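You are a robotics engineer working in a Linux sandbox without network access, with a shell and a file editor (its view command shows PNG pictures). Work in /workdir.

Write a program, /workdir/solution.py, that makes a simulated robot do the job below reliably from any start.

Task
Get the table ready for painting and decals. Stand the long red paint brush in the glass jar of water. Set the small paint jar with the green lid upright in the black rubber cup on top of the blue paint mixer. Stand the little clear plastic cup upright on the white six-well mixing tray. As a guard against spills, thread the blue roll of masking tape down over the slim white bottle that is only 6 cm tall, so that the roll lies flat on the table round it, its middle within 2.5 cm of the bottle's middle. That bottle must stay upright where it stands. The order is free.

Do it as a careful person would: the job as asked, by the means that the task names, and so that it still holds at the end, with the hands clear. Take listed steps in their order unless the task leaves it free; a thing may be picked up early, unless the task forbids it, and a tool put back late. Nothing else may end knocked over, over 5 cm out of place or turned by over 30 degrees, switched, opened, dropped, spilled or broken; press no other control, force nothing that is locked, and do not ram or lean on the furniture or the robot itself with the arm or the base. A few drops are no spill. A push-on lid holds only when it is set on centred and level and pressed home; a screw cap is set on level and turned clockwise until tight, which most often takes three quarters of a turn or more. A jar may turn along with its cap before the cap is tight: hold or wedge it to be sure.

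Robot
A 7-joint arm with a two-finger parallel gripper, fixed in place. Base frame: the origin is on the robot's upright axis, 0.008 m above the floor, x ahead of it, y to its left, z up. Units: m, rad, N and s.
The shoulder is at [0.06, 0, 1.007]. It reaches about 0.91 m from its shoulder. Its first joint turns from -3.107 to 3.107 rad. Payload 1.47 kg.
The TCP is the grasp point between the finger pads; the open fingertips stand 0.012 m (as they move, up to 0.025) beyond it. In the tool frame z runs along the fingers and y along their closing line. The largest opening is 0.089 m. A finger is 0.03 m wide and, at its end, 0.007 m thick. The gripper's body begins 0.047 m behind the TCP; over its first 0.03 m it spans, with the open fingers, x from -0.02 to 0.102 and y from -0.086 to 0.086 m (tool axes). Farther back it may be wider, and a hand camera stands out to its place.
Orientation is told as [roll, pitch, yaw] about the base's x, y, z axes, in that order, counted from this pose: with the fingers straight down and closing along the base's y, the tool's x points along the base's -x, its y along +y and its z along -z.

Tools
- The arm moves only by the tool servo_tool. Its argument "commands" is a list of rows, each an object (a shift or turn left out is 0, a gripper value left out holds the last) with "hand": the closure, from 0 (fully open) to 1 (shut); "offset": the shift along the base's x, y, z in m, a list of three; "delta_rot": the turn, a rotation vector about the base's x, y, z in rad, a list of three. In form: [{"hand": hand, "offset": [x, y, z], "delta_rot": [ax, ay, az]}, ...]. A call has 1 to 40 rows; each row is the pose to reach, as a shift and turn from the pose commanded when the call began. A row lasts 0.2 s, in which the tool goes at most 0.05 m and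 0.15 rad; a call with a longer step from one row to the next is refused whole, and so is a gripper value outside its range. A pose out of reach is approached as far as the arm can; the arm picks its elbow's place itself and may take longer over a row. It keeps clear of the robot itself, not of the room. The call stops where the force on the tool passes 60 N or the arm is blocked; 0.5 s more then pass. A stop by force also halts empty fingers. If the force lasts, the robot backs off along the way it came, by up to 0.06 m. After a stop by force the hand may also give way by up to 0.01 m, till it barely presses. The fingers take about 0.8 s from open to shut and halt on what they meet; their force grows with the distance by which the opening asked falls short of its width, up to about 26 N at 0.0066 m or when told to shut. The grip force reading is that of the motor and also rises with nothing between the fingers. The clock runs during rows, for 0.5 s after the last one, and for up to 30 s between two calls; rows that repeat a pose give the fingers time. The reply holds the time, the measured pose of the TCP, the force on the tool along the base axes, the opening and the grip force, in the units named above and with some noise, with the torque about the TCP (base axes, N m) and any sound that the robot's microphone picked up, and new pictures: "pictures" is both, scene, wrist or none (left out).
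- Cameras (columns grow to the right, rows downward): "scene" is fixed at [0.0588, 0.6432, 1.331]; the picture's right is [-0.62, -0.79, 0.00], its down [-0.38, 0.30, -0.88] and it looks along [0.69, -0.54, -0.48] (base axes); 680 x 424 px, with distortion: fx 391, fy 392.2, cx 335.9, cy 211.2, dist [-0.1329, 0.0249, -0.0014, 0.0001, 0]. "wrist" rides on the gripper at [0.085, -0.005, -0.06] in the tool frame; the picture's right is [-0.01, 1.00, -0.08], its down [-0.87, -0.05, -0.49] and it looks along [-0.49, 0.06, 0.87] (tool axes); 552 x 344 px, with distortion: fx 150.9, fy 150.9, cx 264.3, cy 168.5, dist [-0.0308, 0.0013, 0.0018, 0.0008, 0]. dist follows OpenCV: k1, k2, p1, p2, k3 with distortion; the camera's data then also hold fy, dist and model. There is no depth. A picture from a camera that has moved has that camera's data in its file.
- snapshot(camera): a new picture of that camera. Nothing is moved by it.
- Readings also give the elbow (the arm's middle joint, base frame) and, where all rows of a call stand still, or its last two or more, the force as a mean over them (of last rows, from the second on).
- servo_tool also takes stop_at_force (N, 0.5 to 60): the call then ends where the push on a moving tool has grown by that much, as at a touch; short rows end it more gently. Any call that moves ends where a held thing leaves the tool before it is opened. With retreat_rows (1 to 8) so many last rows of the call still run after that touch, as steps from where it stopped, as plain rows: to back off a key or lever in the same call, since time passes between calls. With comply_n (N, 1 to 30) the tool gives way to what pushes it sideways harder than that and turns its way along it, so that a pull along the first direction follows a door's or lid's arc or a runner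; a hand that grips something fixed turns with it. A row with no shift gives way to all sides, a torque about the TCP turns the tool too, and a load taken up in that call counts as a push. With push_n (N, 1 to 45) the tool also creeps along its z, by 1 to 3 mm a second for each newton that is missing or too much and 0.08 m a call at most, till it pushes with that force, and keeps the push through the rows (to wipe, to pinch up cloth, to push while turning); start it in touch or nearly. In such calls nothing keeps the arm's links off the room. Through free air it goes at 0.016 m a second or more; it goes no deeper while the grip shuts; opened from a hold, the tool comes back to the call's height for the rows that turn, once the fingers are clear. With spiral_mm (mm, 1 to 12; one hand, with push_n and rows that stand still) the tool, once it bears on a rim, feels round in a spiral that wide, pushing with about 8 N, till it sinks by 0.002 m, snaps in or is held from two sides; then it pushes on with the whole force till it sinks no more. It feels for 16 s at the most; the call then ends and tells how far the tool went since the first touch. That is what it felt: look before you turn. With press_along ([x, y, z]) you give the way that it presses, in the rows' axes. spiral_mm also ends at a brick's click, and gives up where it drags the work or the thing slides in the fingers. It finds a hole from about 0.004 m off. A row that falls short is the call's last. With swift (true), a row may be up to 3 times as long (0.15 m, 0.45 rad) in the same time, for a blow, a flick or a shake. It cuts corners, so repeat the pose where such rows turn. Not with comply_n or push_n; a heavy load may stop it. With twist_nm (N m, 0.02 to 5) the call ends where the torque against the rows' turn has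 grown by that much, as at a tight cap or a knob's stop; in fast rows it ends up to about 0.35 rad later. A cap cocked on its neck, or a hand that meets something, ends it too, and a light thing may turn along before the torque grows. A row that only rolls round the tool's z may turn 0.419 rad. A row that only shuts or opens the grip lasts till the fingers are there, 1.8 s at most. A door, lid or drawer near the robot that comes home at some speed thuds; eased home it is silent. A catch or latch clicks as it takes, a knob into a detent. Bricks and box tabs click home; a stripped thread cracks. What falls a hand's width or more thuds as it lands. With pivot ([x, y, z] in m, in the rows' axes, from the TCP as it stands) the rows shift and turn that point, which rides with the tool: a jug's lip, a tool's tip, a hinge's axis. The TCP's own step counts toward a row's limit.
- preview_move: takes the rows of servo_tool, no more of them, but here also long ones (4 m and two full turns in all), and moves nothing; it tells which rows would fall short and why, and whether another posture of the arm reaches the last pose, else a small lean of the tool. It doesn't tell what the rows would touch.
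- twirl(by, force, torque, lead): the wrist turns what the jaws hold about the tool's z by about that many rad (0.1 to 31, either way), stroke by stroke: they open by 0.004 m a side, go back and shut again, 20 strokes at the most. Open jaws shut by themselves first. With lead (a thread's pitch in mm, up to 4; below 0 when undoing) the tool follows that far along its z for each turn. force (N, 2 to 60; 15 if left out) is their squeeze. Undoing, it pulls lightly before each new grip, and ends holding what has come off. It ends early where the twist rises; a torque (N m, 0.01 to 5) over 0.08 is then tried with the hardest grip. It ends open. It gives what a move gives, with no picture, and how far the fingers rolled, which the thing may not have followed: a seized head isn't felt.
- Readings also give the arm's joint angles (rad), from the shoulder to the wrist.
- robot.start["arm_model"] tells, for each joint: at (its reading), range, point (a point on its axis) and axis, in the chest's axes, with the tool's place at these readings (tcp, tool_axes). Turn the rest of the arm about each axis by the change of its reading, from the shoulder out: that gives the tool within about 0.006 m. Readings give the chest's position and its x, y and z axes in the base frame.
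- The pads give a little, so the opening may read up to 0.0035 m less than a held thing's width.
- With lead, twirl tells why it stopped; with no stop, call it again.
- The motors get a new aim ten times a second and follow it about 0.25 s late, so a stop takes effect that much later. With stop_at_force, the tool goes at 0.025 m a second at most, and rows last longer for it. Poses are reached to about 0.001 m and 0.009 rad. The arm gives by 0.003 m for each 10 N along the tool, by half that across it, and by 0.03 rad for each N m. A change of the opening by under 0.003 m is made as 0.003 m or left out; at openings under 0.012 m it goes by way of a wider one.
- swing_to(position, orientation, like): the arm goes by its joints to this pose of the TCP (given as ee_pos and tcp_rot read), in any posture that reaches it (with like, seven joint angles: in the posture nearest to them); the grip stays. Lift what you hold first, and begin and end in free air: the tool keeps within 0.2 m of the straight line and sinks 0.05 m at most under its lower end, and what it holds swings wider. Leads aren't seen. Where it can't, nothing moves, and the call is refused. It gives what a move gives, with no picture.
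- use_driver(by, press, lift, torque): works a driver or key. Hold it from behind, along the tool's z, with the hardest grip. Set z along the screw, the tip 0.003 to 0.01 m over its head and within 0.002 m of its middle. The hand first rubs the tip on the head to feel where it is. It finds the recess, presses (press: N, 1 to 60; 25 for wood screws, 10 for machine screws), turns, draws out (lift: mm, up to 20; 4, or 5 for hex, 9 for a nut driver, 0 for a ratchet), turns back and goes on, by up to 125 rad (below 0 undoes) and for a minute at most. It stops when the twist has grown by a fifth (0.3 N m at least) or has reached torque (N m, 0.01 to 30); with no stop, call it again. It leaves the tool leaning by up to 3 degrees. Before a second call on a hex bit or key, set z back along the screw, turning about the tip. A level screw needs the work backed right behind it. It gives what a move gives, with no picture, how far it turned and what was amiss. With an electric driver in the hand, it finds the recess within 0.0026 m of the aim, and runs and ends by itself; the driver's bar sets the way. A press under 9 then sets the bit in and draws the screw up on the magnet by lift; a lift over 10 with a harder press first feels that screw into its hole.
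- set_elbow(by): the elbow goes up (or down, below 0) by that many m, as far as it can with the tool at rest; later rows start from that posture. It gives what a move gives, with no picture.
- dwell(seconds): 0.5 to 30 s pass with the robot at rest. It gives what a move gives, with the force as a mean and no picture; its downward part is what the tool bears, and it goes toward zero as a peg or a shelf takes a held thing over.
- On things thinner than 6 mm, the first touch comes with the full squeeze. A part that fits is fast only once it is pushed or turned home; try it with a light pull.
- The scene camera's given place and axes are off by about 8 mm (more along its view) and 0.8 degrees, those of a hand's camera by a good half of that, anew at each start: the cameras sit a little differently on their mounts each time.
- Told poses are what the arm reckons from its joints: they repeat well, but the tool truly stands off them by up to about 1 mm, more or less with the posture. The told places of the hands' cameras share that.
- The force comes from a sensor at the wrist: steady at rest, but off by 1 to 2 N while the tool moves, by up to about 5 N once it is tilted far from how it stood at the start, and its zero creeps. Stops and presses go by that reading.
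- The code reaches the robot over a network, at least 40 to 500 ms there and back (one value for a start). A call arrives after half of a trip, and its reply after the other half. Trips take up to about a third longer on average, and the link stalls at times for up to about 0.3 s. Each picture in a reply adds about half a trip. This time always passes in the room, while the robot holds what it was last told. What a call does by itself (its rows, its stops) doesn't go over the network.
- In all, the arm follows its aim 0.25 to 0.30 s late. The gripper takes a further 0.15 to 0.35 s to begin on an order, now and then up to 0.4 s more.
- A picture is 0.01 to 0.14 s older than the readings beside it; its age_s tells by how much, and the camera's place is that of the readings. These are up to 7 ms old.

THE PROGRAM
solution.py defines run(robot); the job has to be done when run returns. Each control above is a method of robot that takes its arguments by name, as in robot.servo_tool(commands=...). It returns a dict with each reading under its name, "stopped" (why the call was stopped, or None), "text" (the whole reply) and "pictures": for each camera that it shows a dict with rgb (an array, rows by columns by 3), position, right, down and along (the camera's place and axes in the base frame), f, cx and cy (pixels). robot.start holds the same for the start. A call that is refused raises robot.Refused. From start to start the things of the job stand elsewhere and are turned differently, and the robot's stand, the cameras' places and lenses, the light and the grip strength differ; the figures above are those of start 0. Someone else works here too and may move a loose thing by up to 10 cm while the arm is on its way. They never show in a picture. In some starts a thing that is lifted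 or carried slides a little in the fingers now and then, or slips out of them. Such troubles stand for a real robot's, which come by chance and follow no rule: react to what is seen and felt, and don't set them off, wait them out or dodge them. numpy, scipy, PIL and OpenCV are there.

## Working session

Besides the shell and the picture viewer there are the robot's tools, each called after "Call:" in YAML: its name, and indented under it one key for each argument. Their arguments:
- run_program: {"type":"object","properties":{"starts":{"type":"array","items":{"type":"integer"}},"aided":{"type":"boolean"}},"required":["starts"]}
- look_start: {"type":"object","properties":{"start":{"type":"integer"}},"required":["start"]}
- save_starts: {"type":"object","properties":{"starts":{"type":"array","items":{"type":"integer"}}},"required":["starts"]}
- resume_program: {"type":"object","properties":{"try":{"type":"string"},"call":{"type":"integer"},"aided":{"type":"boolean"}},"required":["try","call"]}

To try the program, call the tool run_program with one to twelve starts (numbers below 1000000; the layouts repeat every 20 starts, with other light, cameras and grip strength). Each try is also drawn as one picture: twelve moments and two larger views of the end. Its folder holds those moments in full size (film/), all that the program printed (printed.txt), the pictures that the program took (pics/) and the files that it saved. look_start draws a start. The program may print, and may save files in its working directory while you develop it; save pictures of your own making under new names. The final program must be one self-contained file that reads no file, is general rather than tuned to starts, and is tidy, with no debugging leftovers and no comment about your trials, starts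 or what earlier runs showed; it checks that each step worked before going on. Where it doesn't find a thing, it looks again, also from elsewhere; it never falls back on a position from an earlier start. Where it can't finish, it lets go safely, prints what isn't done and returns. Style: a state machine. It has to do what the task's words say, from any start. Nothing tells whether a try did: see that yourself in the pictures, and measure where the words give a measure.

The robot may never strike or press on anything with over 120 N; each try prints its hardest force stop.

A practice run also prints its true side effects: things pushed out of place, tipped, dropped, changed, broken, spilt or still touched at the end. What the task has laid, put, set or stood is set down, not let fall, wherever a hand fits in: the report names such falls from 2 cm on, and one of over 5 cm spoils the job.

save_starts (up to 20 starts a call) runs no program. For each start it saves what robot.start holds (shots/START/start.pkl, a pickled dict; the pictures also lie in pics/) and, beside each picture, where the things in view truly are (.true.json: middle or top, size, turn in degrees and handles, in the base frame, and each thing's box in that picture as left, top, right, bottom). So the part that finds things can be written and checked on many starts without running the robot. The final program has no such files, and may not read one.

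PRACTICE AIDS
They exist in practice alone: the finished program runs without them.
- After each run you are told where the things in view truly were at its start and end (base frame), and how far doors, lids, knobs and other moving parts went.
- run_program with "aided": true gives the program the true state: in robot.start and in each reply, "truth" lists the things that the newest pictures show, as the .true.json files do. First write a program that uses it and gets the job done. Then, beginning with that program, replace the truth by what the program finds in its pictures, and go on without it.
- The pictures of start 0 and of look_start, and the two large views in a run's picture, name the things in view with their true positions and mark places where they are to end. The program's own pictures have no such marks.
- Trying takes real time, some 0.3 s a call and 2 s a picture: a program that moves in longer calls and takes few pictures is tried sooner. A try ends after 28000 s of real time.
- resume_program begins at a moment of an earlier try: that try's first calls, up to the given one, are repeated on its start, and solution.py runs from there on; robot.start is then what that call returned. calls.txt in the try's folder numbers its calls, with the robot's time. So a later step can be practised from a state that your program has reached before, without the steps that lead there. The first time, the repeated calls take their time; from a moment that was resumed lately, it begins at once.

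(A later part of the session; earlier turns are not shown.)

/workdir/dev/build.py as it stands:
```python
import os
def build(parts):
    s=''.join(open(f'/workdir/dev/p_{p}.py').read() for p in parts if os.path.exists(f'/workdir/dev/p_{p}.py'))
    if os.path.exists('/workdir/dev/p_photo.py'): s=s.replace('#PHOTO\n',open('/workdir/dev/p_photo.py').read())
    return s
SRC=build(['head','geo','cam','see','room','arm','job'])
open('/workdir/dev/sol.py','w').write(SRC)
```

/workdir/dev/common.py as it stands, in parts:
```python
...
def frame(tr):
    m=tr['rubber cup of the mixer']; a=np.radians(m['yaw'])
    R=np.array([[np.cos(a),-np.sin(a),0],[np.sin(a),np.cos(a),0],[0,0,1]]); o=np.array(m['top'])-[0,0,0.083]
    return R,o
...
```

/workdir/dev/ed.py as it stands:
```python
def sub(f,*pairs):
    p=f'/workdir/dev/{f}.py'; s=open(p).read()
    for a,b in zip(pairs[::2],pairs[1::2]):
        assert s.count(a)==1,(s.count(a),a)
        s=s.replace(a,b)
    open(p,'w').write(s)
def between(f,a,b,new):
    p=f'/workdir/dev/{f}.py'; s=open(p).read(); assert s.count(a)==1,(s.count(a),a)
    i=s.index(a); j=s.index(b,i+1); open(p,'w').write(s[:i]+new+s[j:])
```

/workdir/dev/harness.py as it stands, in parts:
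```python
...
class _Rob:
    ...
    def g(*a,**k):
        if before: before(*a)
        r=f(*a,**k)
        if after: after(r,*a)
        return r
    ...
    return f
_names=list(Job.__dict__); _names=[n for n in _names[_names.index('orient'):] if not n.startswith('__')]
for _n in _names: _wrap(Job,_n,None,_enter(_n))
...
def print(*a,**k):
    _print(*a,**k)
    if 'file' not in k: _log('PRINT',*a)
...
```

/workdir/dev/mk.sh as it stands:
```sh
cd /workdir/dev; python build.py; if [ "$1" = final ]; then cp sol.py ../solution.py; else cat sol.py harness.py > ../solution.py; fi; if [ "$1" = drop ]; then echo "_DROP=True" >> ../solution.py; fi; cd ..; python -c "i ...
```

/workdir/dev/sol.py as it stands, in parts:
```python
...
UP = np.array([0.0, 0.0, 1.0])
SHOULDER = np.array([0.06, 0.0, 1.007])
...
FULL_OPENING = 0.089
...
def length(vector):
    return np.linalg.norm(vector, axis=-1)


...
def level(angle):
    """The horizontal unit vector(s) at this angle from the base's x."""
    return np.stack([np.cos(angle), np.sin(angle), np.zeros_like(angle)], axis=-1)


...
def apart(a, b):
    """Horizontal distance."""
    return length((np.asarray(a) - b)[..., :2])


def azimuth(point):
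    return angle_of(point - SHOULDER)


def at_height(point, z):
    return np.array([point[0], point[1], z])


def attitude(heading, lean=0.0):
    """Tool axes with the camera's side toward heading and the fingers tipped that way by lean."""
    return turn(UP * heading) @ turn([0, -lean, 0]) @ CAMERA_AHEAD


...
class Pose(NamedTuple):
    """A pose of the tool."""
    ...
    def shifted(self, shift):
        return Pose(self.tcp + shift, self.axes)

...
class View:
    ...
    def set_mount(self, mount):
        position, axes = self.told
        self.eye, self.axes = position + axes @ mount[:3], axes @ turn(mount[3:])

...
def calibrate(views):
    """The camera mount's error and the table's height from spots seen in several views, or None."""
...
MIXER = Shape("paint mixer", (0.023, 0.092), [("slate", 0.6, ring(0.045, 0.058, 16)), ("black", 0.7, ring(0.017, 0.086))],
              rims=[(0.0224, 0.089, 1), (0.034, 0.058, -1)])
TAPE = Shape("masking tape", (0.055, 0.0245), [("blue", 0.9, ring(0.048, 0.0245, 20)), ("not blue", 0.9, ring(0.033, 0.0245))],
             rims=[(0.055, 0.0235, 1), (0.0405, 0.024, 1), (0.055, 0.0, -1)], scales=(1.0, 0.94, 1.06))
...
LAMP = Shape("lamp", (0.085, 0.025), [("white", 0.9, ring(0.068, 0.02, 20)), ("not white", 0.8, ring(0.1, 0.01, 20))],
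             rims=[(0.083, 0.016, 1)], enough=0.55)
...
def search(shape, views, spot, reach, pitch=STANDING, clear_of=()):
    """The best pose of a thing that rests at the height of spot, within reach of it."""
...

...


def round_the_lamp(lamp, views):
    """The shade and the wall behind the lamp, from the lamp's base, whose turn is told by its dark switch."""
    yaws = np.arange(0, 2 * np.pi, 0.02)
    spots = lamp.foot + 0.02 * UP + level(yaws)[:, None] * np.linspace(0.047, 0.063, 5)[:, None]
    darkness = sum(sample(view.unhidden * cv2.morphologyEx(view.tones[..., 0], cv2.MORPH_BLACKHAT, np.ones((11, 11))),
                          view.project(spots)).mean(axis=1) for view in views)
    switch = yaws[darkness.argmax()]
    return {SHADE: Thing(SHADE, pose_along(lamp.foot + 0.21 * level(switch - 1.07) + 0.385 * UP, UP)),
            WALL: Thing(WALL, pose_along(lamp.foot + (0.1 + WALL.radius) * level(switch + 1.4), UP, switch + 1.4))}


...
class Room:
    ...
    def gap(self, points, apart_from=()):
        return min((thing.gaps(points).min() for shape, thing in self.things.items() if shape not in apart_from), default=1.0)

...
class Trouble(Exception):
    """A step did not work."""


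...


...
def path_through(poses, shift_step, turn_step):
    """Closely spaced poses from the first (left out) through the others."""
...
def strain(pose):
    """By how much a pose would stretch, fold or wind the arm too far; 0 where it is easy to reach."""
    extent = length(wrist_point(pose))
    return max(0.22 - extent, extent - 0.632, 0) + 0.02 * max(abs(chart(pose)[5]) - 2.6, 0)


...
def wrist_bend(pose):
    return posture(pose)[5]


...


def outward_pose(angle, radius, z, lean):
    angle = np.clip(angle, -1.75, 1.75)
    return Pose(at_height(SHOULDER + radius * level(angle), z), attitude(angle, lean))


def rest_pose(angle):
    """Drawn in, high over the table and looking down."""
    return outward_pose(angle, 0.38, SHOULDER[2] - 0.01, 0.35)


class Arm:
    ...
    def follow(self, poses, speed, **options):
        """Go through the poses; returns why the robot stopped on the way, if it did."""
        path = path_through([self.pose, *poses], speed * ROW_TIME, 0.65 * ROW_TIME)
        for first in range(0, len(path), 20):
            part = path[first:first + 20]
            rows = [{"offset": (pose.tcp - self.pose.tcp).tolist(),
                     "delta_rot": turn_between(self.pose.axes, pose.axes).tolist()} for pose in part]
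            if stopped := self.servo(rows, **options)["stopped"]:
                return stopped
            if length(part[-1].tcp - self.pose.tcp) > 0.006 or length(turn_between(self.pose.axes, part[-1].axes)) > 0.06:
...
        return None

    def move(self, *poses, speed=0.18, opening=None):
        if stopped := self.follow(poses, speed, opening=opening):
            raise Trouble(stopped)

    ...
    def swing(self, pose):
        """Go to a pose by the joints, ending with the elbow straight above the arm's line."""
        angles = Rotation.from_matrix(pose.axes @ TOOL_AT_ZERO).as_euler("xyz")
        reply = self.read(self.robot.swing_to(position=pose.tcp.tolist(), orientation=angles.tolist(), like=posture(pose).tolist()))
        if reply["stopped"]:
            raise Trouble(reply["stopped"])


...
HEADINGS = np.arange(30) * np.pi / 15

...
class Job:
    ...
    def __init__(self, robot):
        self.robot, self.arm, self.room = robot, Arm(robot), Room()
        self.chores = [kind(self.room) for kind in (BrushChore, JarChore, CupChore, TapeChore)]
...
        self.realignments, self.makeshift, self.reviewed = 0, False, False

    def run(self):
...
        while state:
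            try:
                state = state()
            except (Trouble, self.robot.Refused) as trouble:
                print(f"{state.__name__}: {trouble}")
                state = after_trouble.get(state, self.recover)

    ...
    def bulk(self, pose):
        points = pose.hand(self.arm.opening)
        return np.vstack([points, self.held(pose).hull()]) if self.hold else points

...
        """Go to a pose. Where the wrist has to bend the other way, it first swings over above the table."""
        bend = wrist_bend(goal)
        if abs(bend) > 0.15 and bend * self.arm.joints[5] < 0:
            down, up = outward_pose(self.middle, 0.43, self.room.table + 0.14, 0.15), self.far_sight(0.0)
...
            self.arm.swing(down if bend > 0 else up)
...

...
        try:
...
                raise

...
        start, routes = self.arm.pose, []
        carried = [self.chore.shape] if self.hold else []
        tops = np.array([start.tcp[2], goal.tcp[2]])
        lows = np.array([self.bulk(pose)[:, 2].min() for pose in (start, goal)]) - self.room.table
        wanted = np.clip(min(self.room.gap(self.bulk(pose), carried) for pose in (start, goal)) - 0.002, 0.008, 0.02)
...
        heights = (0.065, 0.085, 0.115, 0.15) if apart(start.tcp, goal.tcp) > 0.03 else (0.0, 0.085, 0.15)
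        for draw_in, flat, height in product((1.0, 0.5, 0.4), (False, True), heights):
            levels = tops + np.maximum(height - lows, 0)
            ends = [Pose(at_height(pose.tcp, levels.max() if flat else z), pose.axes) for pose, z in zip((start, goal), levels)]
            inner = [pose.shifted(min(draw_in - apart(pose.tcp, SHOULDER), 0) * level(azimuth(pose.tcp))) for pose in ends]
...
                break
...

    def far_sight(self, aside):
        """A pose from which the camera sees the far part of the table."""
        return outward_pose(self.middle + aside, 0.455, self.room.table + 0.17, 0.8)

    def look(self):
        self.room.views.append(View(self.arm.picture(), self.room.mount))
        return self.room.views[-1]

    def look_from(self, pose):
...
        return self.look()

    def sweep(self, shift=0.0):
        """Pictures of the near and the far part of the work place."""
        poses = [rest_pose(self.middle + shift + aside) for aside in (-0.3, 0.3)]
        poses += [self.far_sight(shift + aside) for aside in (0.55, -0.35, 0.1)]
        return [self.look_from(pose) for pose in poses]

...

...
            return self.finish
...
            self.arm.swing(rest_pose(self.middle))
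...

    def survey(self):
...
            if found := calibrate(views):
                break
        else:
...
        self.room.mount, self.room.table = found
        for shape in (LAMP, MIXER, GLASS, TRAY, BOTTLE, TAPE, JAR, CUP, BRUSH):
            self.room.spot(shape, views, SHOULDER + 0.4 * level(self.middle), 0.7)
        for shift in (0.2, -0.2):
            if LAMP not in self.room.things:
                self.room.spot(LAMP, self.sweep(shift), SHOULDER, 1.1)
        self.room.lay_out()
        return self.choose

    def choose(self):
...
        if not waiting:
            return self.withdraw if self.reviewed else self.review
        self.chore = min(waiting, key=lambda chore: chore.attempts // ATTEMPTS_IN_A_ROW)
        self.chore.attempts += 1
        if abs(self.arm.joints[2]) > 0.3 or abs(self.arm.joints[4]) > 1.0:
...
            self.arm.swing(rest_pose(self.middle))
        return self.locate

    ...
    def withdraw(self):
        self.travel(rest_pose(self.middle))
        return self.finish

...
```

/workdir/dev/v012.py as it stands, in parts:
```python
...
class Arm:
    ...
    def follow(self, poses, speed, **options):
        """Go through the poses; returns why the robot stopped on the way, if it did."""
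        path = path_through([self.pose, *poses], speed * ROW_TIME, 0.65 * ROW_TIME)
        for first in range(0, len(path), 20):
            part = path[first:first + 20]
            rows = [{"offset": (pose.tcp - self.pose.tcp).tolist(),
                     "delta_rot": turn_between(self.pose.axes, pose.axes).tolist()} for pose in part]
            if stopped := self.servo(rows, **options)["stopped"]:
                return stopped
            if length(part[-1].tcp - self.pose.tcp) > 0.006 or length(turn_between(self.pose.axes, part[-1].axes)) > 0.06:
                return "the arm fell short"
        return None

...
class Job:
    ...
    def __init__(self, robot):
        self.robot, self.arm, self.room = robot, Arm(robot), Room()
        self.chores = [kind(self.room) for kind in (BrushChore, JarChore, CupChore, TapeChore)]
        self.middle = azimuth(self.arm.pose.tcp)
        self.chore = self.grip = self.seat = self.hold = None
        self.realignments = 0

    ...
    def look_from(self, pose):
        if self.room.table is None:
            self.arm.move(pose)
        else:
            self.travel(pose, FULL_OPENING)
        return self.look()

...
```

View /workdir/view/s.png

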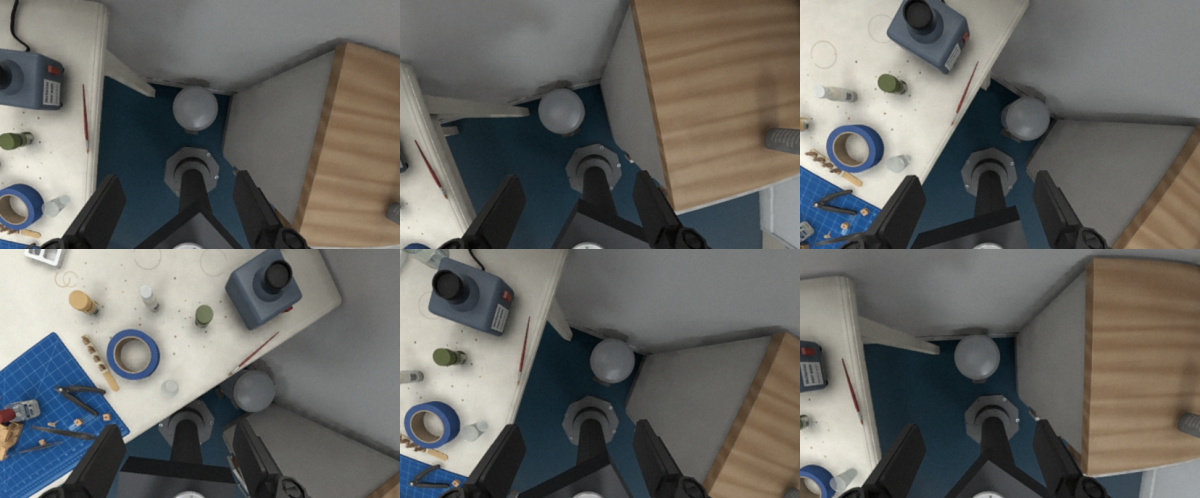

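```bash
cd /workdir/dev; python - <<'E'
from ed import *
sub('p_arm','''    """A step did not work."""
''','''    """A step did not work."""


class Shortfall(Trouble):
    """The arm could not reach a pose."""
''','                return "the arm fell short"','                raise Shortfall("the arm fell short")',
'''def outward_pose(''','''def in_plane(pose):
    """The pose turned so that the fingers lean straight away from the robot."""
    return Pose(pose.tcp, attitude(azimuth(pose.tcp), np.arccos(-pose.axes[2, 2])))


def outward_pose(''')
between('p_job','    def travel(self','    def far_sight','''    def travel(self, goal, opening=None, slack=0.0):
        """Go to a pose. Where the wrist has to bend the other way, it first swings over above the table."""
        bend = wrist_bend(goal)
        if abs(bend) > 0.15 and bend * self.arm.joints[5] < 0:
            down, up = outward_pose(self.middle, 0.43, self.room.table + 0.14, 0.15), self.far_sight(0.0)
            self.cross(down if wrist_bend(self.arm.pose) > 0 else up, slack=ROUGHLY)
            self.arm.swing(down if bend > 0 else up)
        self.cross(goal, opening, slack)

    def cross(self, goal, opening=None, slack=0.0):
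        try:
            self.arm.move(*self.route_to(goal), opening=opening)
        except Shortfall:
            if length(self.arm.pose.tcp - goal.tcp) >= slack:
                raise

    def route_to(self, goal):
        """Up, across and down on the goal, by the lowest way that is within reach and clears everything known."""
        start, routes = self.arm.pose, []
        carried = [self.chore.shape] if self.hold else []
        tops = np.array([start.tcp[2], goal.tcp[2]])
        lows = np.array([self.bulk(pose)[:, 2].min() for pose in (start, goal)]) - self.room.table
        wanted = np.clip(min(self.room.gap(self.bulk(pose), carried) for pose in (start, goal)) - 0.002, 0.008, 0.02)
        allowed = max(strain(start), strain(goal)) + 0.01
        heights = (0.065, 0.085, 0.115, 0.15) if apart(start.tcp, goal.tcp) > 0.03 else (0.0, 0.085, 0.15)
        for draw_in, flat, height in product((1.0, 0.5, 0.4), (False, True), heights):
            levels = tops + np.maximum(height - lows, 0)
            ends = [Pose(at_height(pose.tcp, levels.max() if flat else z), pose.axes) for pose, z in zip((start, goal), levels)]
            inner = [pose.shifted(min(draw_in - apart(pose.tcp, SHOULDER), 0) * level(azimuth(pose.tcp))) for pose in ends]
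            route = [ends[0], *(in_plane(pose) if wrist_bend(pose) < -0.15 else pose for pose in inner), ends[1]]
            fault = max(max(wanted - self.room.gap(self.bulk(pose), carried), 0.3 * (strain(pose) - allowed))
                        for pose in path_through(route, 0.02, 0.15))
            routes.append((fault, route))
            if fault <= 0:
                break
        return [*min(routes, key=itemgetter(0))[1], goal]

''')
sub('p_job','''        if self.room.table is None:
            self.arm.move(pose)
        else:
            self.travel(pose, FULL_OPENING)
''','''        self.travel(pose, FULL_OPENING, ROUGHLY)
''','''            self.travel(rest_pose(self.middle))
            self.arm.swing''','''            self.travel(rest_pose(self.middle), slack=ROUGHLY)
            self.arm.swing''',
'HEADINGS = np','ROUGHLY = 0.13  # how far the arm may fall short of a pose that is only for looking or turning\nHEADINGS = np',
'''{self.survey: self.finish, self.put_back: self.lower, self.lower: self.let_go,
                         self.let_go: self.choose, self.withdraw: self.finish}
        state = self.survey''','''{self.orient: self.orient, self.survey: self.orient, self.put_back: self.lower,
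                         self.lower: self.let_go, self.let_go: self.choose, self.withdraw: self.finish}
        state = self.orient''',
'''        self.middle = azimuth(self.arm.pose.tcp)
        self.chore =''','''        self.directions = [azimuth(self.arm.pose.tcp), 0.0, 0.6, -0.6, 1.2, -1.1, 0.3, -0.3]
        self.middle = self.chore =''')
between('p_job','    def survey(self):','        for shape in (LAMP, MIXER','''    def orient(self):
        """Look in the next direction, and face the tape and the mixer if they are to be seen there."""
        if not self.directions:
            return self.finish
        self.middle = self.directions.pop(0)
        for _ in range(2):
            self.arm.swing(rest_pose(self.middle))
            found = anchors(self.look())
            if not found:
                return self.orient
            self.middle = np.mean([azimuth(thing.middle) for thing in found])
        self.room.table = np.mean([thing.foot[2] for thing in found])
        return self.survey

    def survey(self):
        """Measure the camera's mount and the table's height, and note where everything stands."""
        views = [self.room.views[-1]]
        for shift in (0.0, 0.15):
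            views += self.sweep(shift)
            if found := calibrate(views):
                break
        else:
            raise Trouble("the table's height cannot be measured")
        self.room.mount, self.room.table = found
''')
sub('p_room','def round_the_lamp(','''def anchors(view):
    """The tape and the mixer, as far as one picture shows them; their size in it tells their height roughly."""
    found = [max((search(shape, [view], view.tcp - depth * UP, 0.4) for depth in np.linspace(0.18, 0.3, 5)),
                 key=attrgetter("score")) for shape in (TAPE, MIXER)]
    return [thing for thing in found if thing.score > 0.55]


def round_the_lamp(''')
sub('harness',"index('survey')","index('orient')")
E
sh mk.sh; cat > t_q.py <<'E'
import build,sol,sys,time
from sol import *
from common import *
from multiprocessing import Pool
cv2.setNumThreads(1)
def job(r):
    V=views(sol,r,'survey')[:7 if r.endswith('41') else 3]; T={}; out=[]
    for l in open(f'../runs/{r}/log.jsonl'):
        for t in json.loads(l)['truth']: T.setdefault(t['name'],t)
    R,o=frame(T); C=[np.array(T['masking tape']['centre']),o]
    for v in V:
        v.set_mount(np.zeros(6))
        for sh,c in zip((TAPE,MIXER),C):
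            t=max((search(sh,[v],v.tcp-d*UP,.4) for d in np.linspace(.18,.3,5)),key=attrgetter('score'))
            out.append((sh is MIXER,azimuth(c)-azimuth(v.tcp),apart(t.middle,c)<.06,t.score,t.foot[2]-o[2]))
    return out
with Pool(2) as P: A=np.array(sum(P.map(job,[r for r in sorted(os.listdir('../runs')) if r[:3] in('012','016')],1),[]))
for m in (0,1):
    B=A[A[:,0]==m]; ok=B[B[:,2]>0]; near=B[abs(B[:,1])<.6]; g=ok[ok[:,3]>.55]
    print(m,'false',np.sort(B[B[:,2]==0,3])[-4:].round(2),'near',len(near),np.sort(near[:,3]*near[:,2])[:6].round(2),'dz',np.percentile(g[:,4],[0,10,90,100]).round(3),'az',g[:,1].min().round(2),g[:,1].max().round(2))
E
time python t_q.py
```

```text
1383 dev/sol.py
0 false [0.96 0.97 0.97 0.98] near 45 [0.96 0.97 0.97 0.98 0.98 0.98] dz [-0.074 -0.058  0.054  0.063] az -0.96 1.09
1 false [0.19 0.22 0.27 0.57] near 35 [0.   0.   0.51 0.61 0.62 0.73] dz [-0.054 -0.023  0.005  0.023] az -0.92 0.74
real	1m22.901s
user	2m36.243s
sys	0m0.890s
```

```bash
cd /workdir/dev; ls; cat mk.sh; wc -l p_*.py; cat p_job.py
```

```text
aided.py
build.py
cal.pkl
common.py
ed.py
flips.py
harness.py
lamp0.py
mk.sh
motion.py
moved.py
moves.py
p_arm.py
p_cam.py
p_geo.py
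p_head.py
p_job.py
p_photo.py
p_room.py
p_see.py
res.py
seg.py
slides.py
sol.py
t_b.py
t_c.py
t_cal.py
t_e.py
t_f.py
t_fing.py
t_fit.py
t_geo.py
t_h.py
t_k.py
t_l.py
t_m.py
t_n.py
t_o.py
t_ov.py
t_p.py
t_q.py
t_s.py
t_x.py
v012.py
cd /workdir/dev; python build.py; if [ "$1" = final ]; then cp sol.py ../solution.py; else cat sol.py harness.py > ../solution.py; fi; if [ "$1" = drop ]; then echo "_DROP=True" >> ../solution.py; fi; cd ..; python -c "import solution"; wc -l dev/sol.py
  133 p_arm.py
  249 p_cam.py
   68 p_geo.py
   12 p_head.py
  565 p_job.py
   38 p_photo.py
   96 p_room.py
  223 p_see.py
 1384 total

# ---------------------------------------------------------------- the four chores

ATTEMPTS_IN_A_ROW, MOST_ATTEMPTS = 4, 8
IMPOSSIBLE = 0.06  # the awkwardness from which on a grip is not tried
PINCH = 0.008  # how far beyond the TCP the pads take hold
WORK_RADIUS = 0.45  # how far from the middle of the work place things are looked for
ROUGHLY = 0.13  # how far the arm may fall short of a pose that is only for looking or turning
HEADINGS = np.arange(30) * np.pi / 15


def pinching(point, axes):
    return Pose(point - PINCH * axes[:, 2], axes)


class Chore:
    """Take one thing to its goal and stand it there."""

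    shape = goal = wording = None
    opening, squeeze, release = 0.06, 0.0, 0.058  # the jaws' opening to approach, to hold and to let go
    widths = (0.028, 0.047)                       # the opening that is read while the thing is held
    lean = 0.3                                    # the usual lean of the fingers
    pinch_height = 0.038                          # above the thing's foot
    entry = 0.022                                 # the thing comes straight down on its seat from this height
    standoffs = ((0.055, 0.0), (0.09, 0.0), (0.06, 0.5))  # how far the hand stands back and turns aside to see the goal
    seat_tolerance, overshoot = 0.0035, 0.007     # how far above and below its seat it may come to rest
    nudges = ((0.0, 0.0),)                        # places to try round the seat, ahead and aside

    def __init__(self, room):
        self.room, self.done, self.attempts, self.misses = room, False, 0, []

    def put_off(self, reason):
        """Give up for now, so that the other chores come first."""
        self.attempts += -self.attempts % ATTEMPTS_IN_A_ROW
        raise Trouble(reason)

    def grips(self, thing):
        """Ways to take hold of the thing that let it be stood on its goal, each with a cost."""
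        if thing.tilt < 0.6:
            for heading, extra in product(HEADINGS, (0.0, 0.12, 0.3, 0.5)):
                axes = turn(turn_onto(UP, thing.axis)) @ attitude(heading, self.lean + extra)
                yield pinching(thing.foot + self.pinch_height * thing.axis, axes), 0.03 * extra
        elif thing.lying and thing.axis @ level(azimuth(thing.middle)) < -0.6:
            for lean in (0.9, 0.75):
                yield pinching(thing.middle + 0.008 * thing.axis + 0.005 * UP, attitude(angle_of(-thing.axis), lean)), 0.0

    def makeshift_grips(self, thing):
        """Ways to take hold of a fallen thing just to lay it down more handily."""
        if thing.lying:
            for quarter, lean in product(range(4), (0.0, 0.3)):
                yield pinching(thing.middle + 0.004 * UP, attitude(angle_of(thing.axis) + quarter * np.pi / 2, lean))
        elif thing.tilt > LYING:
            for heading in HEADINGS:
                yield pinching(thing.middle + 0.006 * UP, attitude(heading, 0.85))

    def feet(self, held):
        """Places for the thing's foot, each with a cost."""
        raise NotImplementedError

    def seats(self, pose, held):
        """Poses that stand the thing, as it is held at this pose, upright on its goal; each with a cost."""
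        upright = turn(turn_onto(held.axis, UP)) @ pose.axes
        for yaw in HEADINGS:
            turned = Pose(np.zeros(3), turn(UP * yaw) @ upright)
            standing = held.carried(pose, turned)
            for foot, cost in self.feet(standing):
                yield turned.shifted(foot - standing.foot), cost

    def best_seat(self, pose, held):
        def total(seat, cost):
            return (cost + self.room.awkwardness(seat, self.release, [self.shape])
                    + 10 * strain(self.way_in(seat)[0]) + np.abs(chart(seat)[3:]) @ (0.01, 0, 0.006))

        return min(((total(seat, cost), seat) for seat, cost in self.seats(pose, held)), key=itemgetter(0))

    def trouble_with(self, grip):
        misses = sum(length(grip.tcp - missed.tcp) < 0.008 and np.trace(grip.axes.T @ missed.axes) > 2.8 for missed in self.misses)
        return self.room.awkwardness(grip, self.opening, [self.shape]) + 0.002 * abs(chart(grip)[5]) + 0.015 * misses

    def best_grip(self, thing, detour):
        """The grip that suits both the thing's place and its goal, and whether it is a makeshift, which costs detour."""
        def ranked(grips):
            return sorted(((cost + trouble + weight * self.room.clutter(grip, self.opening), grip) for grip, cost in grips
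                           if (trouble := self.trouble_with(grip)) < IMPOSSIBLE), key=itemgetter(0))

        weight = 0.08 if self.shape in self.room.handled else 0.03
        seat_costs, best = {}, (np.inf, None, None)
        for cost, grip in ranked(self.grips(thing)):
            if cost < best[0]:
                kind = tuple(np.round(thing.axis @ grip.axes, 2))
                if kind not in seat_costs:
                    seat_costs[kind] = self.best_seat(grip, thing)[0]
                best = min(best, (cost + seat_costs[kind], cost, grip), key=itemgetter(0))
        _, cost, grip = best
        for makeshift_cost, makeshift in ranked((makeshift, detour) for makeshift in self.makeshift_grips(thing))[:1]:
            if grip is None or makeshift_cost < cost:
                return makeshift, True
        if grip is None:
            self.put_off(f"there is no room for the hand at the {self.shape.name}")
        return grip, False

    def handy_place(self, pose, held):
        """A pose that lays the held thing down in the clear, turned so that it can be taken well."""
        axes, places = pose.axes if held.lying else attitude(0.0, -0.45), []
        for yaw, spot in product(HEADINGS, self.room.clearings):
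            turned = Pose(np.zeros(3), turn(UP * yaw) @ axes)
            laid = held.carried(pose, turned)
            place = turned.shifted(at_height(spot - laid.middle, self.room.table - laid.hull()[:, 2].min()))
            laid = held.carried(pose, place)
            next_grip = min((self.trouble_with(grip) for grip, _ in self.grips(laid)), default=IMPOSSIBLE)
            crowding = max(0.04 - self.room.gap(laid.hull(), [self.shape]), 0)
            places.append((2 * self.trouble_with(place) + next_grip + crowding, place))
        return min(places, key=itemgetter(0))[1]

    def way_in(self, seat):
        return [seat.shifted(self.entry * UP), seat.shifted(0.012 * UP)]

    def way_out(self, pose):
        return [pose.shifted(0.07 * UP)]

    def inspect(self, view, held):
        """The held thing as the picture shows it, in case it has slid in the fingers."""
        shifted = polish(self.shape, [view], held.pose[None], [0.002, 0.002, 0, 0, 0, 0, 0])
        if shifted.seen:
            return shifted
        turned = polish(self.shape, [view], held.pose[None], [0.003, 0.003, 0.003, 0, 0.1, 0, 0])
        return turned if turned.seen and turned.score > shifted.score + 0.15 else held

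    def in_place(self, views):
        """The thing, if the pictures show it on its goal."""
        raise NotImplementedError


class JarChore(Chore):
    shape, goal, wording = JAR, MIXER, "the paint jar is not in the mixer's cup"
    nudges = ((0.0, 0.0), (0.003, 0.0), (-0.003, 0.0), (0.0, 0.003), (0.0, -0.003))

    def feet(self, held):
        yield self.room.things[MIXER].foot + MIXER_SEAT * UP, 0.0

    def in_place(self, views):
        seat = self.room.things[MIXER].foot + MIXER_SEAT * UP
        jar = search(JAR, views, seat, 0.02)
        return jar if jar.seen and apart(jar.foot, seat) < 0.0055 else None


class CupChore(Chore):
    shape, goal, wording = CUP, TRAY, "the plastic cup is not on the mixing tray"
    squeeze, widths, lean, pinch_height, seat_tolerance = 0.034, (0.0352, 0.043), 0.36, 0.032, 0.01

    def feet(self, held):
        """The two crossings of the ribs between the wells."""
        tray = self.room.things[TRAY]
        for side in (-1, 1):
            yield tray.top + side * 0.018 * tray.axes[:, 0], 0.0

    def in_place(self, views):
        """The cup shows its outline, and its bottom veils the dark corners of the wells under it."""
        for (foot, _), view in product(self.feet(None), views):
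            cup = polish(CUP, [view], pose_along(foot + UP * CUP.height / 2, UP)[None], [0.0012, 0.0012, 0, 0, 0, 0, 0])
            contrast = sample(view.tones[..., 0], view.project(foot + ring(0.009, 0.0, 24))).std()
            if cup.score - 2 * contrast > 0.27:
                return cup
        return None


class TapeChore(Chore):
    shape, goal, wording = TAPE, BOTTLE, "the masking tape is not round the white bottle"
    opening, release, widths = 0.04, 0.028, (0.012, 0.026)
    lean, pinch_height, entry, seat_tolerance = 0.27, 0.025, 0.08, 0.012
    standoffs = ((0.085, 0.0), (0.12, 0.0), (0.06, 0.0))

    def grips(self, thing):
        """By the wall, with one finger in the hole."""
        for heading, side in product(HEADINGS, (-1, 1)):
            wall = thing.foot + 0.845 * thing.radius * level(heading + side * np.pi / 2)
            yield pinching(wall + self.pinch_height * UP, attitude(heading, self.lean)), 0.0

    def feet(self, held):
        """Off the bottle's middle, to leave room for the inner finger."""
        yield self.room.things[BOTTLE].foot - (TAPE_HOLE * held.scale - BOTTLE.radius - 0.007) * level(angle_of(held.foot)), 0.0

    def way_out(self, pose):
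        return [pose.shifted(0.09 * UP)]

    def inspect(self, view, held):
        found = polish(TAPE, [view], held.pose[None], [0.004, 0.004, 0.006, 0, 0.12, 0.12, 0])
        return found if found.seen else held

    def in_place(self, views):
        bottle = search(BOTTLE, views, self.room.things[BOTTLE].foot, 0.02)
        tape = search(TAPE, views, bottle.foot, 0.04)
        return tape if tape.seen and bottle.score > 0.15 and apart(tape.foot, bottle.foot) < 0.024 else None


class BrushChore(Chore):
    shape, goal, wording = BRUSH, GLASS, "the brush is not in the glass jar"
    opening, release, widths = 0.022, 0.016, (0.002, 0.009)
    standoffs, seat_tolerance, overshoot = ((0.19, 0.45), (0.24, 0.4), (0.22, -0.45)), 0.035, 0.003
    STEEP = 1.19

    def across(self, brush, back, toward):
        """A grip across the handle, this far behind the brush's middle, with the camera toward one end."""
        point = brush.middle - back * brush.axis
        outward = azimuth(point)
        axes = attitude(outward + np.clip(wrap(angle_of(toward) - outward), -2.9, 2.9))
        return Pose(point + (tip_length(self.opening) - brush.radius) * UP, axes)

    def grips(self, thing):
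        for back in (0.04, 0.031, 0.022, 0.013, 0.004):
            yield self.across(thing, back, -thing.axis), 0.4 * abs(back - 0.031)

    def makeshift_grips(self, thing):
        for back, side in product((0.0, 0.02, -0.02, 0.04, -0.04, 0.055, -0.055), (-1, 1)):
            yield self.across(thing, back, side * thing.axis)

    def seats(self, pose, held):
        """Bristles on the bottom at the near side, the handle leaning toward the far rim."""
        glass, self.bristles = self.room.things[GLASS], (held.top - pose.tcp) @ pose.axes
        for aside, rise in product(np.linspace(-0.5, 0.5, 11), (0.008, 0.013, 0.018)):
            heading = azimuth(glass.foot) + aside
            axes = attitude(heading, self.STEEP)
            yield Pose(glass.foot + rise * UP - 0.015 * level(heading) - axes @ self.bristles, axes), 1.2 * rise

    def way_in(self, seat):
        ahead = level(seat.heading)
        return [seat.shifted(forward * ahead + up * UP) for forward, up in ((0.015, 0.107), (0.022, 0.077), (0.002, 0.006))]

    def way_out(self, pose):
        clear = pose.shifted(0.02 * UP - 0.06 * pose.axes[:, 2])
        back = at_height(self.room.things[GLASS].foot - 0.14 * level(pose.heading), self.room.table + 0.17)
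        return [clear, Pose(back, attitude(pose.heading, 1.0))]

    def inspect(self, view, held):
        return held

    def in_place(self, views):
        glass, poses = self.room.things[GLASS], []
        for yaw, tilt in product(np.arange(0, 2 * np.pi, 0.05), np.arange(0.2, 0.75, 0.025)):
            rising = np.cos(tilt) * UP + np.sin(tilt) * level(yaw)
            poses.append(pose_along(glass.middle + 0.04 * rising, -rising))
        poses = best_of(20, match, BRUSH, views, np.array(poses), 0)
        brush = polish(BRUSH, views, poses, [0.004, 0.004, 0.002, 0, 0.04, 0.04, 0])
        return brush if brush.score > 0.25 and glass.gaps(brush.top[None])[0] < 0.008 else None


# ---------------------------------------------------------------- the state machine

class Job:
    """Each state is a method that does one step, checks it and returns the next state."""

    def __init__(self, robot):
        self.robot, self.arm, self.room = robot, Arm(robot), Room()
        self.chores = [kind(self.room) for kind in (BrushChore, JarChore, CupChore, TapeChore)]
        self.directions = [azimuth(self.arm.pose.tcp), 0.0, 0.6, -0.6, 1.2, -1.1, 0.3, -0.3]
        self.middle = self.chore = self.grip = self.seat = self.hold = None
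        self.realignments, self.makeshift, self.reviewed = 0, False, False

    def run(self):
        after_trouble = {self.orient: self.orient, self.survey: self.orient, self.put_back: self.lower,
                         self.lower: self.let_go, self.let_go: self.choose, self.withdraw: self.finish}
        state = self.orient
        while state:
            try:
                state = state()
            except (Trouble, self.robot.Refused) as trouble:
                print(f"{state.__name__}: {trouble}")
                state = after_trouble.get(state, self.recover)

    # ---- helpers

    def held(self, pose):
        """The thing in the fingers as it would be with the tool at this pose."""
        thing, noted_at = self.hold
        return thing.carried(noted_at, pose)

    def bulk(self, pose):
        points = pose.hand(self.arm.opening)
        return np.vstack([points, self.held(pose).hull()]) if self.hold else points

    def travel(self, goal, opening=None, slack=0.0):
        """Go to a pose. Where the wrist has to bend the other way, it first swings over above the table."""
        bend = wrist_bend(goal)
        if abs(bend) > 0.15 and bend * self.arm.joints[5] < 0:
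            down, up = outward_pose(self.middle, 0.43, self.room.table + 0.14, 0.15), self.far_sight(0.0)
            self.cross(down if wrist_bend(self.arm.pose) > 0 else up, slack=ROUGHLY)
            self.arm.swing(down if bend > 0 else up)
        self.cross(goal, opening, slack)

    def cross(self, goal, opening=None, slack=0.0):
        try:
            self.arm.move(*self.route_to(goal), opening=opening)
        except Shortfall:
            if length(self.arm.pose.tcp - goal.tcp) >= slack:
                raise

    def route_to(self, goal):
        """Up, across and down on the goal, by the lowest way that is within reach and clears everything known."""
        start, routes = self.arm.pose, []
        carried = [self.chore.shape] if self.hold else []
        tops = np.array([start.tcp[2], goal.tcp[2]])
        lows = np.array([self.bulk(pose)[:, 2].min() for pose in (start, goal)]) - self.room.table
        wanted = np.clip(min(self.room.gap(self.bulk(pose), carried) for pose in (start, goal)) - 0.002, 0.008, 0.02)
        allowed = max(strain(start), strain(goal)) + 0.01
        heights = (0.065, 0.085, 0.115, 0.15) if apart(start.tcp, goal.tcp) > 0.03 else (0.0, 0.085, 0.15)
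        for draw_in, flat, height in product((1.0, 0.5, 0.4), (False, True), heights):
            levels = tops + np.maximum(height - lows, 0)
            ends = [Pose(at_height(pose.tcp, levels.max() if flat else z), pose.axes) for pose, z in zip((start, goal), levels)]
            inner = [pose.shifted(min(draw_in - apart(pose.tcp, SHOULDER), 0) * level(azimuth(pose.tcp))) for pose in ends]
            route = [ends[0], *(in_plane(pose) if wrist_bend(pose) < -0.15 else pose for pose in inner), ends[1]]
            fault = max(max(wanted - self.room.gap(self.bulk(pose), carried), 0.3 * (strain(pose) - allowed))
                        for pose in path_through(route, 0.02, 0.15))
            routes.append((fault, route))
            if fault <= 0:
                break
        return [*min(routes, key=itemgetter(0))[1], goal]

    def far_sight(self, aside):
        """A pose from which the camera sees the far part of the table."""
        return outward_pose(self.middle + aside, 0.455, self.room.table + 0.17, 0.8)

    def look(self):
        self.room.views.append(View(self.arm.picture(), self.room.mount))
        return self.room.views[-1]

    def look_from(self, pose):
        self.travel(pose, FULL_OPENING, ROUGHLY)
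        return self.look()

    def sweep(self, shift=0.0):
        """Pictures of the near and the far part of the work place."""
        poses = [rest_pose(self.middle + shift + aside) for aside in (-0.3, 0.3)]
        poses += [self.far_sight(shift + aside) for aside in (0.55, -0.35, 0.1)]
        return [self.look_from(pose) for pose in poses]

    def lookout(self, spot, aside):
        """A pose from which the empty hand's camera sees a spot well."""
        def cost(pose):
            sight = (spot - pose.tcp) @ pose.axes - (0.085, 0.0, -0.06)
            return (self.room.awkwardness(pose, FULL_OPENING) + 0.05 * length(sight)
                    + 0.03 * abs(np.arctan2(-sight[0], sight[2]) - 0.4))

        angle = azimuth(spot) + aside / apart(spot, SHOULDER)
        return min((outward_pose(angle, radius, self.room.table + 0.16, lean)
                    for radius, lean in product(np.arange(0.3, 0.75, 0.03), (0.0, 0.2, 0.45, 0.7, 0.9))), key=cost)

    def look_at(self, spot):
        turned = 0.015 * (self.chore.attempts % 3)
        return [self.look_from(self.lookout(spot, aside + turned)) for aside in (-0.06, 0.03)]

    def find(self, shape):
        """Look for a thing where it was last seen, then all over the table from changing places."""
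        known = self.room.things.get(shape)
        if known and (thing := self.room.spot(shape, self.look_at(known.middle), known.middle, 0.18)):
            return thing
        for shift in (0.15, -0.15, 0.5):
            known = self.room.spot(shape, self.sweep(shift), self.room.centre, WORK_RADIUS)
            if known and (thing := self.room.spot(shape, self.look_at(known.middle), known.middle, 0.04)):
                return thing
        return self.chore.put_off(f"the {shape.name} is not to be seen")

    def holding(self):
        return self.hold and self.chore.widths[0] < self.arm.opening < self.chore.widths[1]

    def check_hold(self):
        if not self.holding():
            raise Trouble(f"the {self.chore.shape.name} is not in the fingers")

    def inspect(self):
        view = self.look()
        self.check_hold()
        self.hold = self.chore.inspect(view, self.held(self.arm.pose)), self.arm.pose
        return view

    # ---- states

    def orient(self):
        """Look in the next direction, and face the tape and the mixer if they are to be seen there."""
        if not self.directions:
            return self.finish
        self.middle = self.directions.pop(0)
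        for _ in range(2):
            self.arm.swing(rest_pose(self.middle))
            found = anchors(self.look())
            if not found:
                return self.orient
            self.middle = np.mean([azimuth(thing.middle) for thing in found])
        self.room.table = np.mean([thing.foot[2] for thing in found])
        return self.survey

    def survey(self):
        """Measure the camera's mount and the table's height, and note where everything stands."""
        views = [self.room.views[-1]]
        for shift in (0.0, 0.15):
            views += self.sweep(shift)
            if found := calibrate(views):
                break
        else:
            raise Trouble("the table's height cannot be measured")
        self.room.mount, self.room.table = found
        for shape in (LAMP, MIXER, GLASS, TRAY, BOTTLE, TAPE, JAR, CUP, BRUSH):
            self.room.spot(shape, views, SHOULDER + 0.4 * level(self.middle), 0.7)
        for shift in (0.2, -0.2):
            if LAMP not in self.room.things:
                self.room.spot(LAMP, self.sweep(shift), SHOULDER, 1.1)
        self.room.lay_out()
        return self.choose

    def choose(self):
        waiting = [chore for chore in self.chores if not chore.done and chore.attempts < MOST_ATTEMPTS]
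        if not waiting:
            return self.withdraw if self.reviewed else self.review
        self.chore = min(waiting, key=lambda chore: chore.attempts // ATTEMPTS_IN_A_ROW)
        self.chore.attempts += 1
        if abs(self.arm.joints[2]) > 0.3 or abs(self.arm.joints[4]) > 1.0:
            self.travel(rest_pose(self.middle), slack=ROUGHLY)
            self.arm.swing(rest_pose(self.middle))
        return self.locate

    def locate(self):
        chore, room = self.chore, self.room
        if chore.goal not in room.things or chore.shape in room.handled:
            self.find(chore.goal)
        if chore.shape in room.handled and (thing := chore.in_place(list(room.views)[-2:])):
            room.things[chore.shape], chore.done = thing, True
            return self.choose
        self.find(chore.shape)
        return self.approach

    def approach(self):
        """Hover over the thing and correct until it is seen where the grip expects it."""
        chore, thing = self.chore, self.room.things[self.chore.shape]
        detour = 0.02 if chore.shape in self.room.handled and not self.makeshift else IMPOSSIBLE
        for _ in range(6):
            grip, self.makeshift = chore.best_grip(thing, detour)
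            rise = thing.hull()[:, 2].max() + 0.025 - grip.hand(chore.opening)[:, 2].min()
            self.travel(grip.shifted(rise * UP), chore.opening)
            before, thing = thing, self.room.spot(chore.shape, [self.look()], thing.middle, 0.13)
            shift = max(apart(thing.foot, before.foot), apart(thing.top, before.top)) if thing else np.inf
            if shift > 0.015:
                thing = self.find(chore.shape)
            elif shift < 0.006:
                self.grip = grip.shifted(thing.middle - before.middle)
                self.arm.move(self.grip.shifted((rise - 0.012) * UP), speed=0.08)
                return self.grasp
        raise Trouble(f"the {chore.shape.name} does not stay where it is seen")

    def grasp(self):
        arm, chore = self.arm, self.chore
        chore.misses.append(self.grip)
        if chore.shape is BRUSH:
            blocked = arm.feel(self.grip.shifted(0.008 * UP), force=5, speed=0.025)
            if not blocked and arm.feel(self.grip.shifted(-0.01 * UP), force=4, speed=0.008):
                self.room.set_table(arm.pose.tcp[2] - tip_length(arm.opening))
                arm.move(arm.pose.shifted(-0.0005 * UP))
        else:
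            blocked = arm.feel(self.grip, force=5, speed=0.025)
        if blocked:
            raise Trouble("the fingers met something on the way down")
        arm.grip(chore.squeeze)
        self.room.handled.add(chore.shape)
        thing, closing = self.room.things[chore.shape], arm.pose.axes[:, 1]
        if chore.shape is not TAPE:
            thing = thing.carried(arm.pose, arm.pose.shifted(closing * (closing @ (arm.pose.tcp - thing.middle))))
        self.hold, self.grip, self.realignments = (thing, arm.pose), arm.pose, 0
        self.check_hold()
        chore.misses.clear()
        return self.lift

    def lift(self):
        self.arm.move(self.grip.shifted(0.03 * UP), speed=0.08)
        self.inspect()
        if not self.makeshift:
            return self.align
        self.grip = self.chore.handy_place(self.arm.pose, self.held(self.arm.pose))
        return self.put_back

    def align(self):
        """Carry the thing near its goal, and measure both afresh."""
        chore = self.chore
        for back, aside in chore.standoffs:
            over = chore.way_in(chore.best_seat(self.arm.pose, self.held(self.arm.pose))[1])[0]
            self.travel(Pose(over.tcp - back * level(over.heading), turn(-aside * UP) @ over.axes))
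            if self.room.spot(chore.goal, [self.inspect()], self.room.things[chore.goal].middle, 0.13):
                self.seat = chore.best_seat(self.arm.pose, self.held(self.arm.pose))[1]
                return self.set_down
        raise Trouble(f"the {chore.goal.name} is not where it was")

    def set_down(self):
        arm, chore = self.arm, self.chore
        over, *way = chore.way_in(self.seat)
        arm.move(over, speed=0.12)
        for nudge in chore.nudges:
            shift = turn(UP * over.heading) @ (*nudge, 0)
            touched = (arm.feel(*(pose.shifted(shift) for pose in way), force=3.5, speed=0.025)
                       or arm.feel(self.seat.shifted(shift - chore.overshoot * UP), force=2, speed=0.008))
            self.check_hold()
            early = arm.pose.tcp[2] - self.seat.tcp[2]
            if early < chore.seat_tolerance and (touched or chore.shape is BRUSH):
                return self.release
            arm.move(arm.pose.shifted(0.006 * UP), speed=0.06)
        arm.move(Pose(at_height(arm.pose.tcp, over.tcp[2]), over.axes), speed=0.06)
        self.realignments += 1
        if self.realignments > 2:
            raise Trouble(f"the {chore.shape.name} does not come to rest on its place")
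        return self.align

    def release(self):
        self.room.things[self.chore.shape], self.hold = self.held(self.arm.pose), None
        self.arm.grip(self.chore.release)
        self.arm.move(*self.chore.way_out(self.arm.pose), speed=0.08)
        return self.verify

    def verify(self):
        chore = self.chore
        self.arm.grip(FULL_OPENING)
        thing = chore.in_place([self.look()]) or chore.in_place(self.look_at(self.room.things[chore.goal].top))
        if not thing:
            raise Trouble(chore.wording)
        self.room.things[chore.shape], chore.done = thing, True
        return self.choose

    def recover(self):
        return self.put_back if self.holding() else self.let_go

    def put_back(self):
        self.travel(self.grip.shifted(0.025 * UP))
        return self.lower

    def lower(self):
        """Let what is held down until it rests on something."""
        if self.holding():
            depth = self.bulk(self.arm.pose)[:, 2].min() - self.room.table + 0.015
            if not self.arm.feel(self.arm.pose.shifted(-depth * UP), force=3, speed=0.01):
                return self.finish
        return self.let_go

    def let_go(self):
        arm = self.arm
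        if self.hold:
            self.room.things[self.chore.shape], self.hold = self.held(arm.pose), None
        arm.grip(min(max(self.chore.release, arm.opening + 0.008), FULL_OPENING))
        depth = np.clip(self.room.table + 0.17 - arm.pose.tcp[2], 0.01, 0.08)
        arm.move(arm.pose.shifted(-depth * arm.pose.axes[:, 2]), speed=0.08)
        return self.choose

    def review(self):
        """Look once more whether everything still stands where it was put."""
        self.reviewed = True
        for chore in filter(attrgetter("done"), reversed(self.chores)):
            chore.done = bool(chore.in_place(self.look_at(self.room.things[chore.goal].top)))
        return self.choose

    def withdraw(self):
        self.travel(rest_pose(self.middle))
        return self.finish

    def finish(self):
        for chore in self.chores:
            if not chore.done:
                print(f"Not done: {chore.wording}.")


def run(robot):
    Job(robot).run()
```

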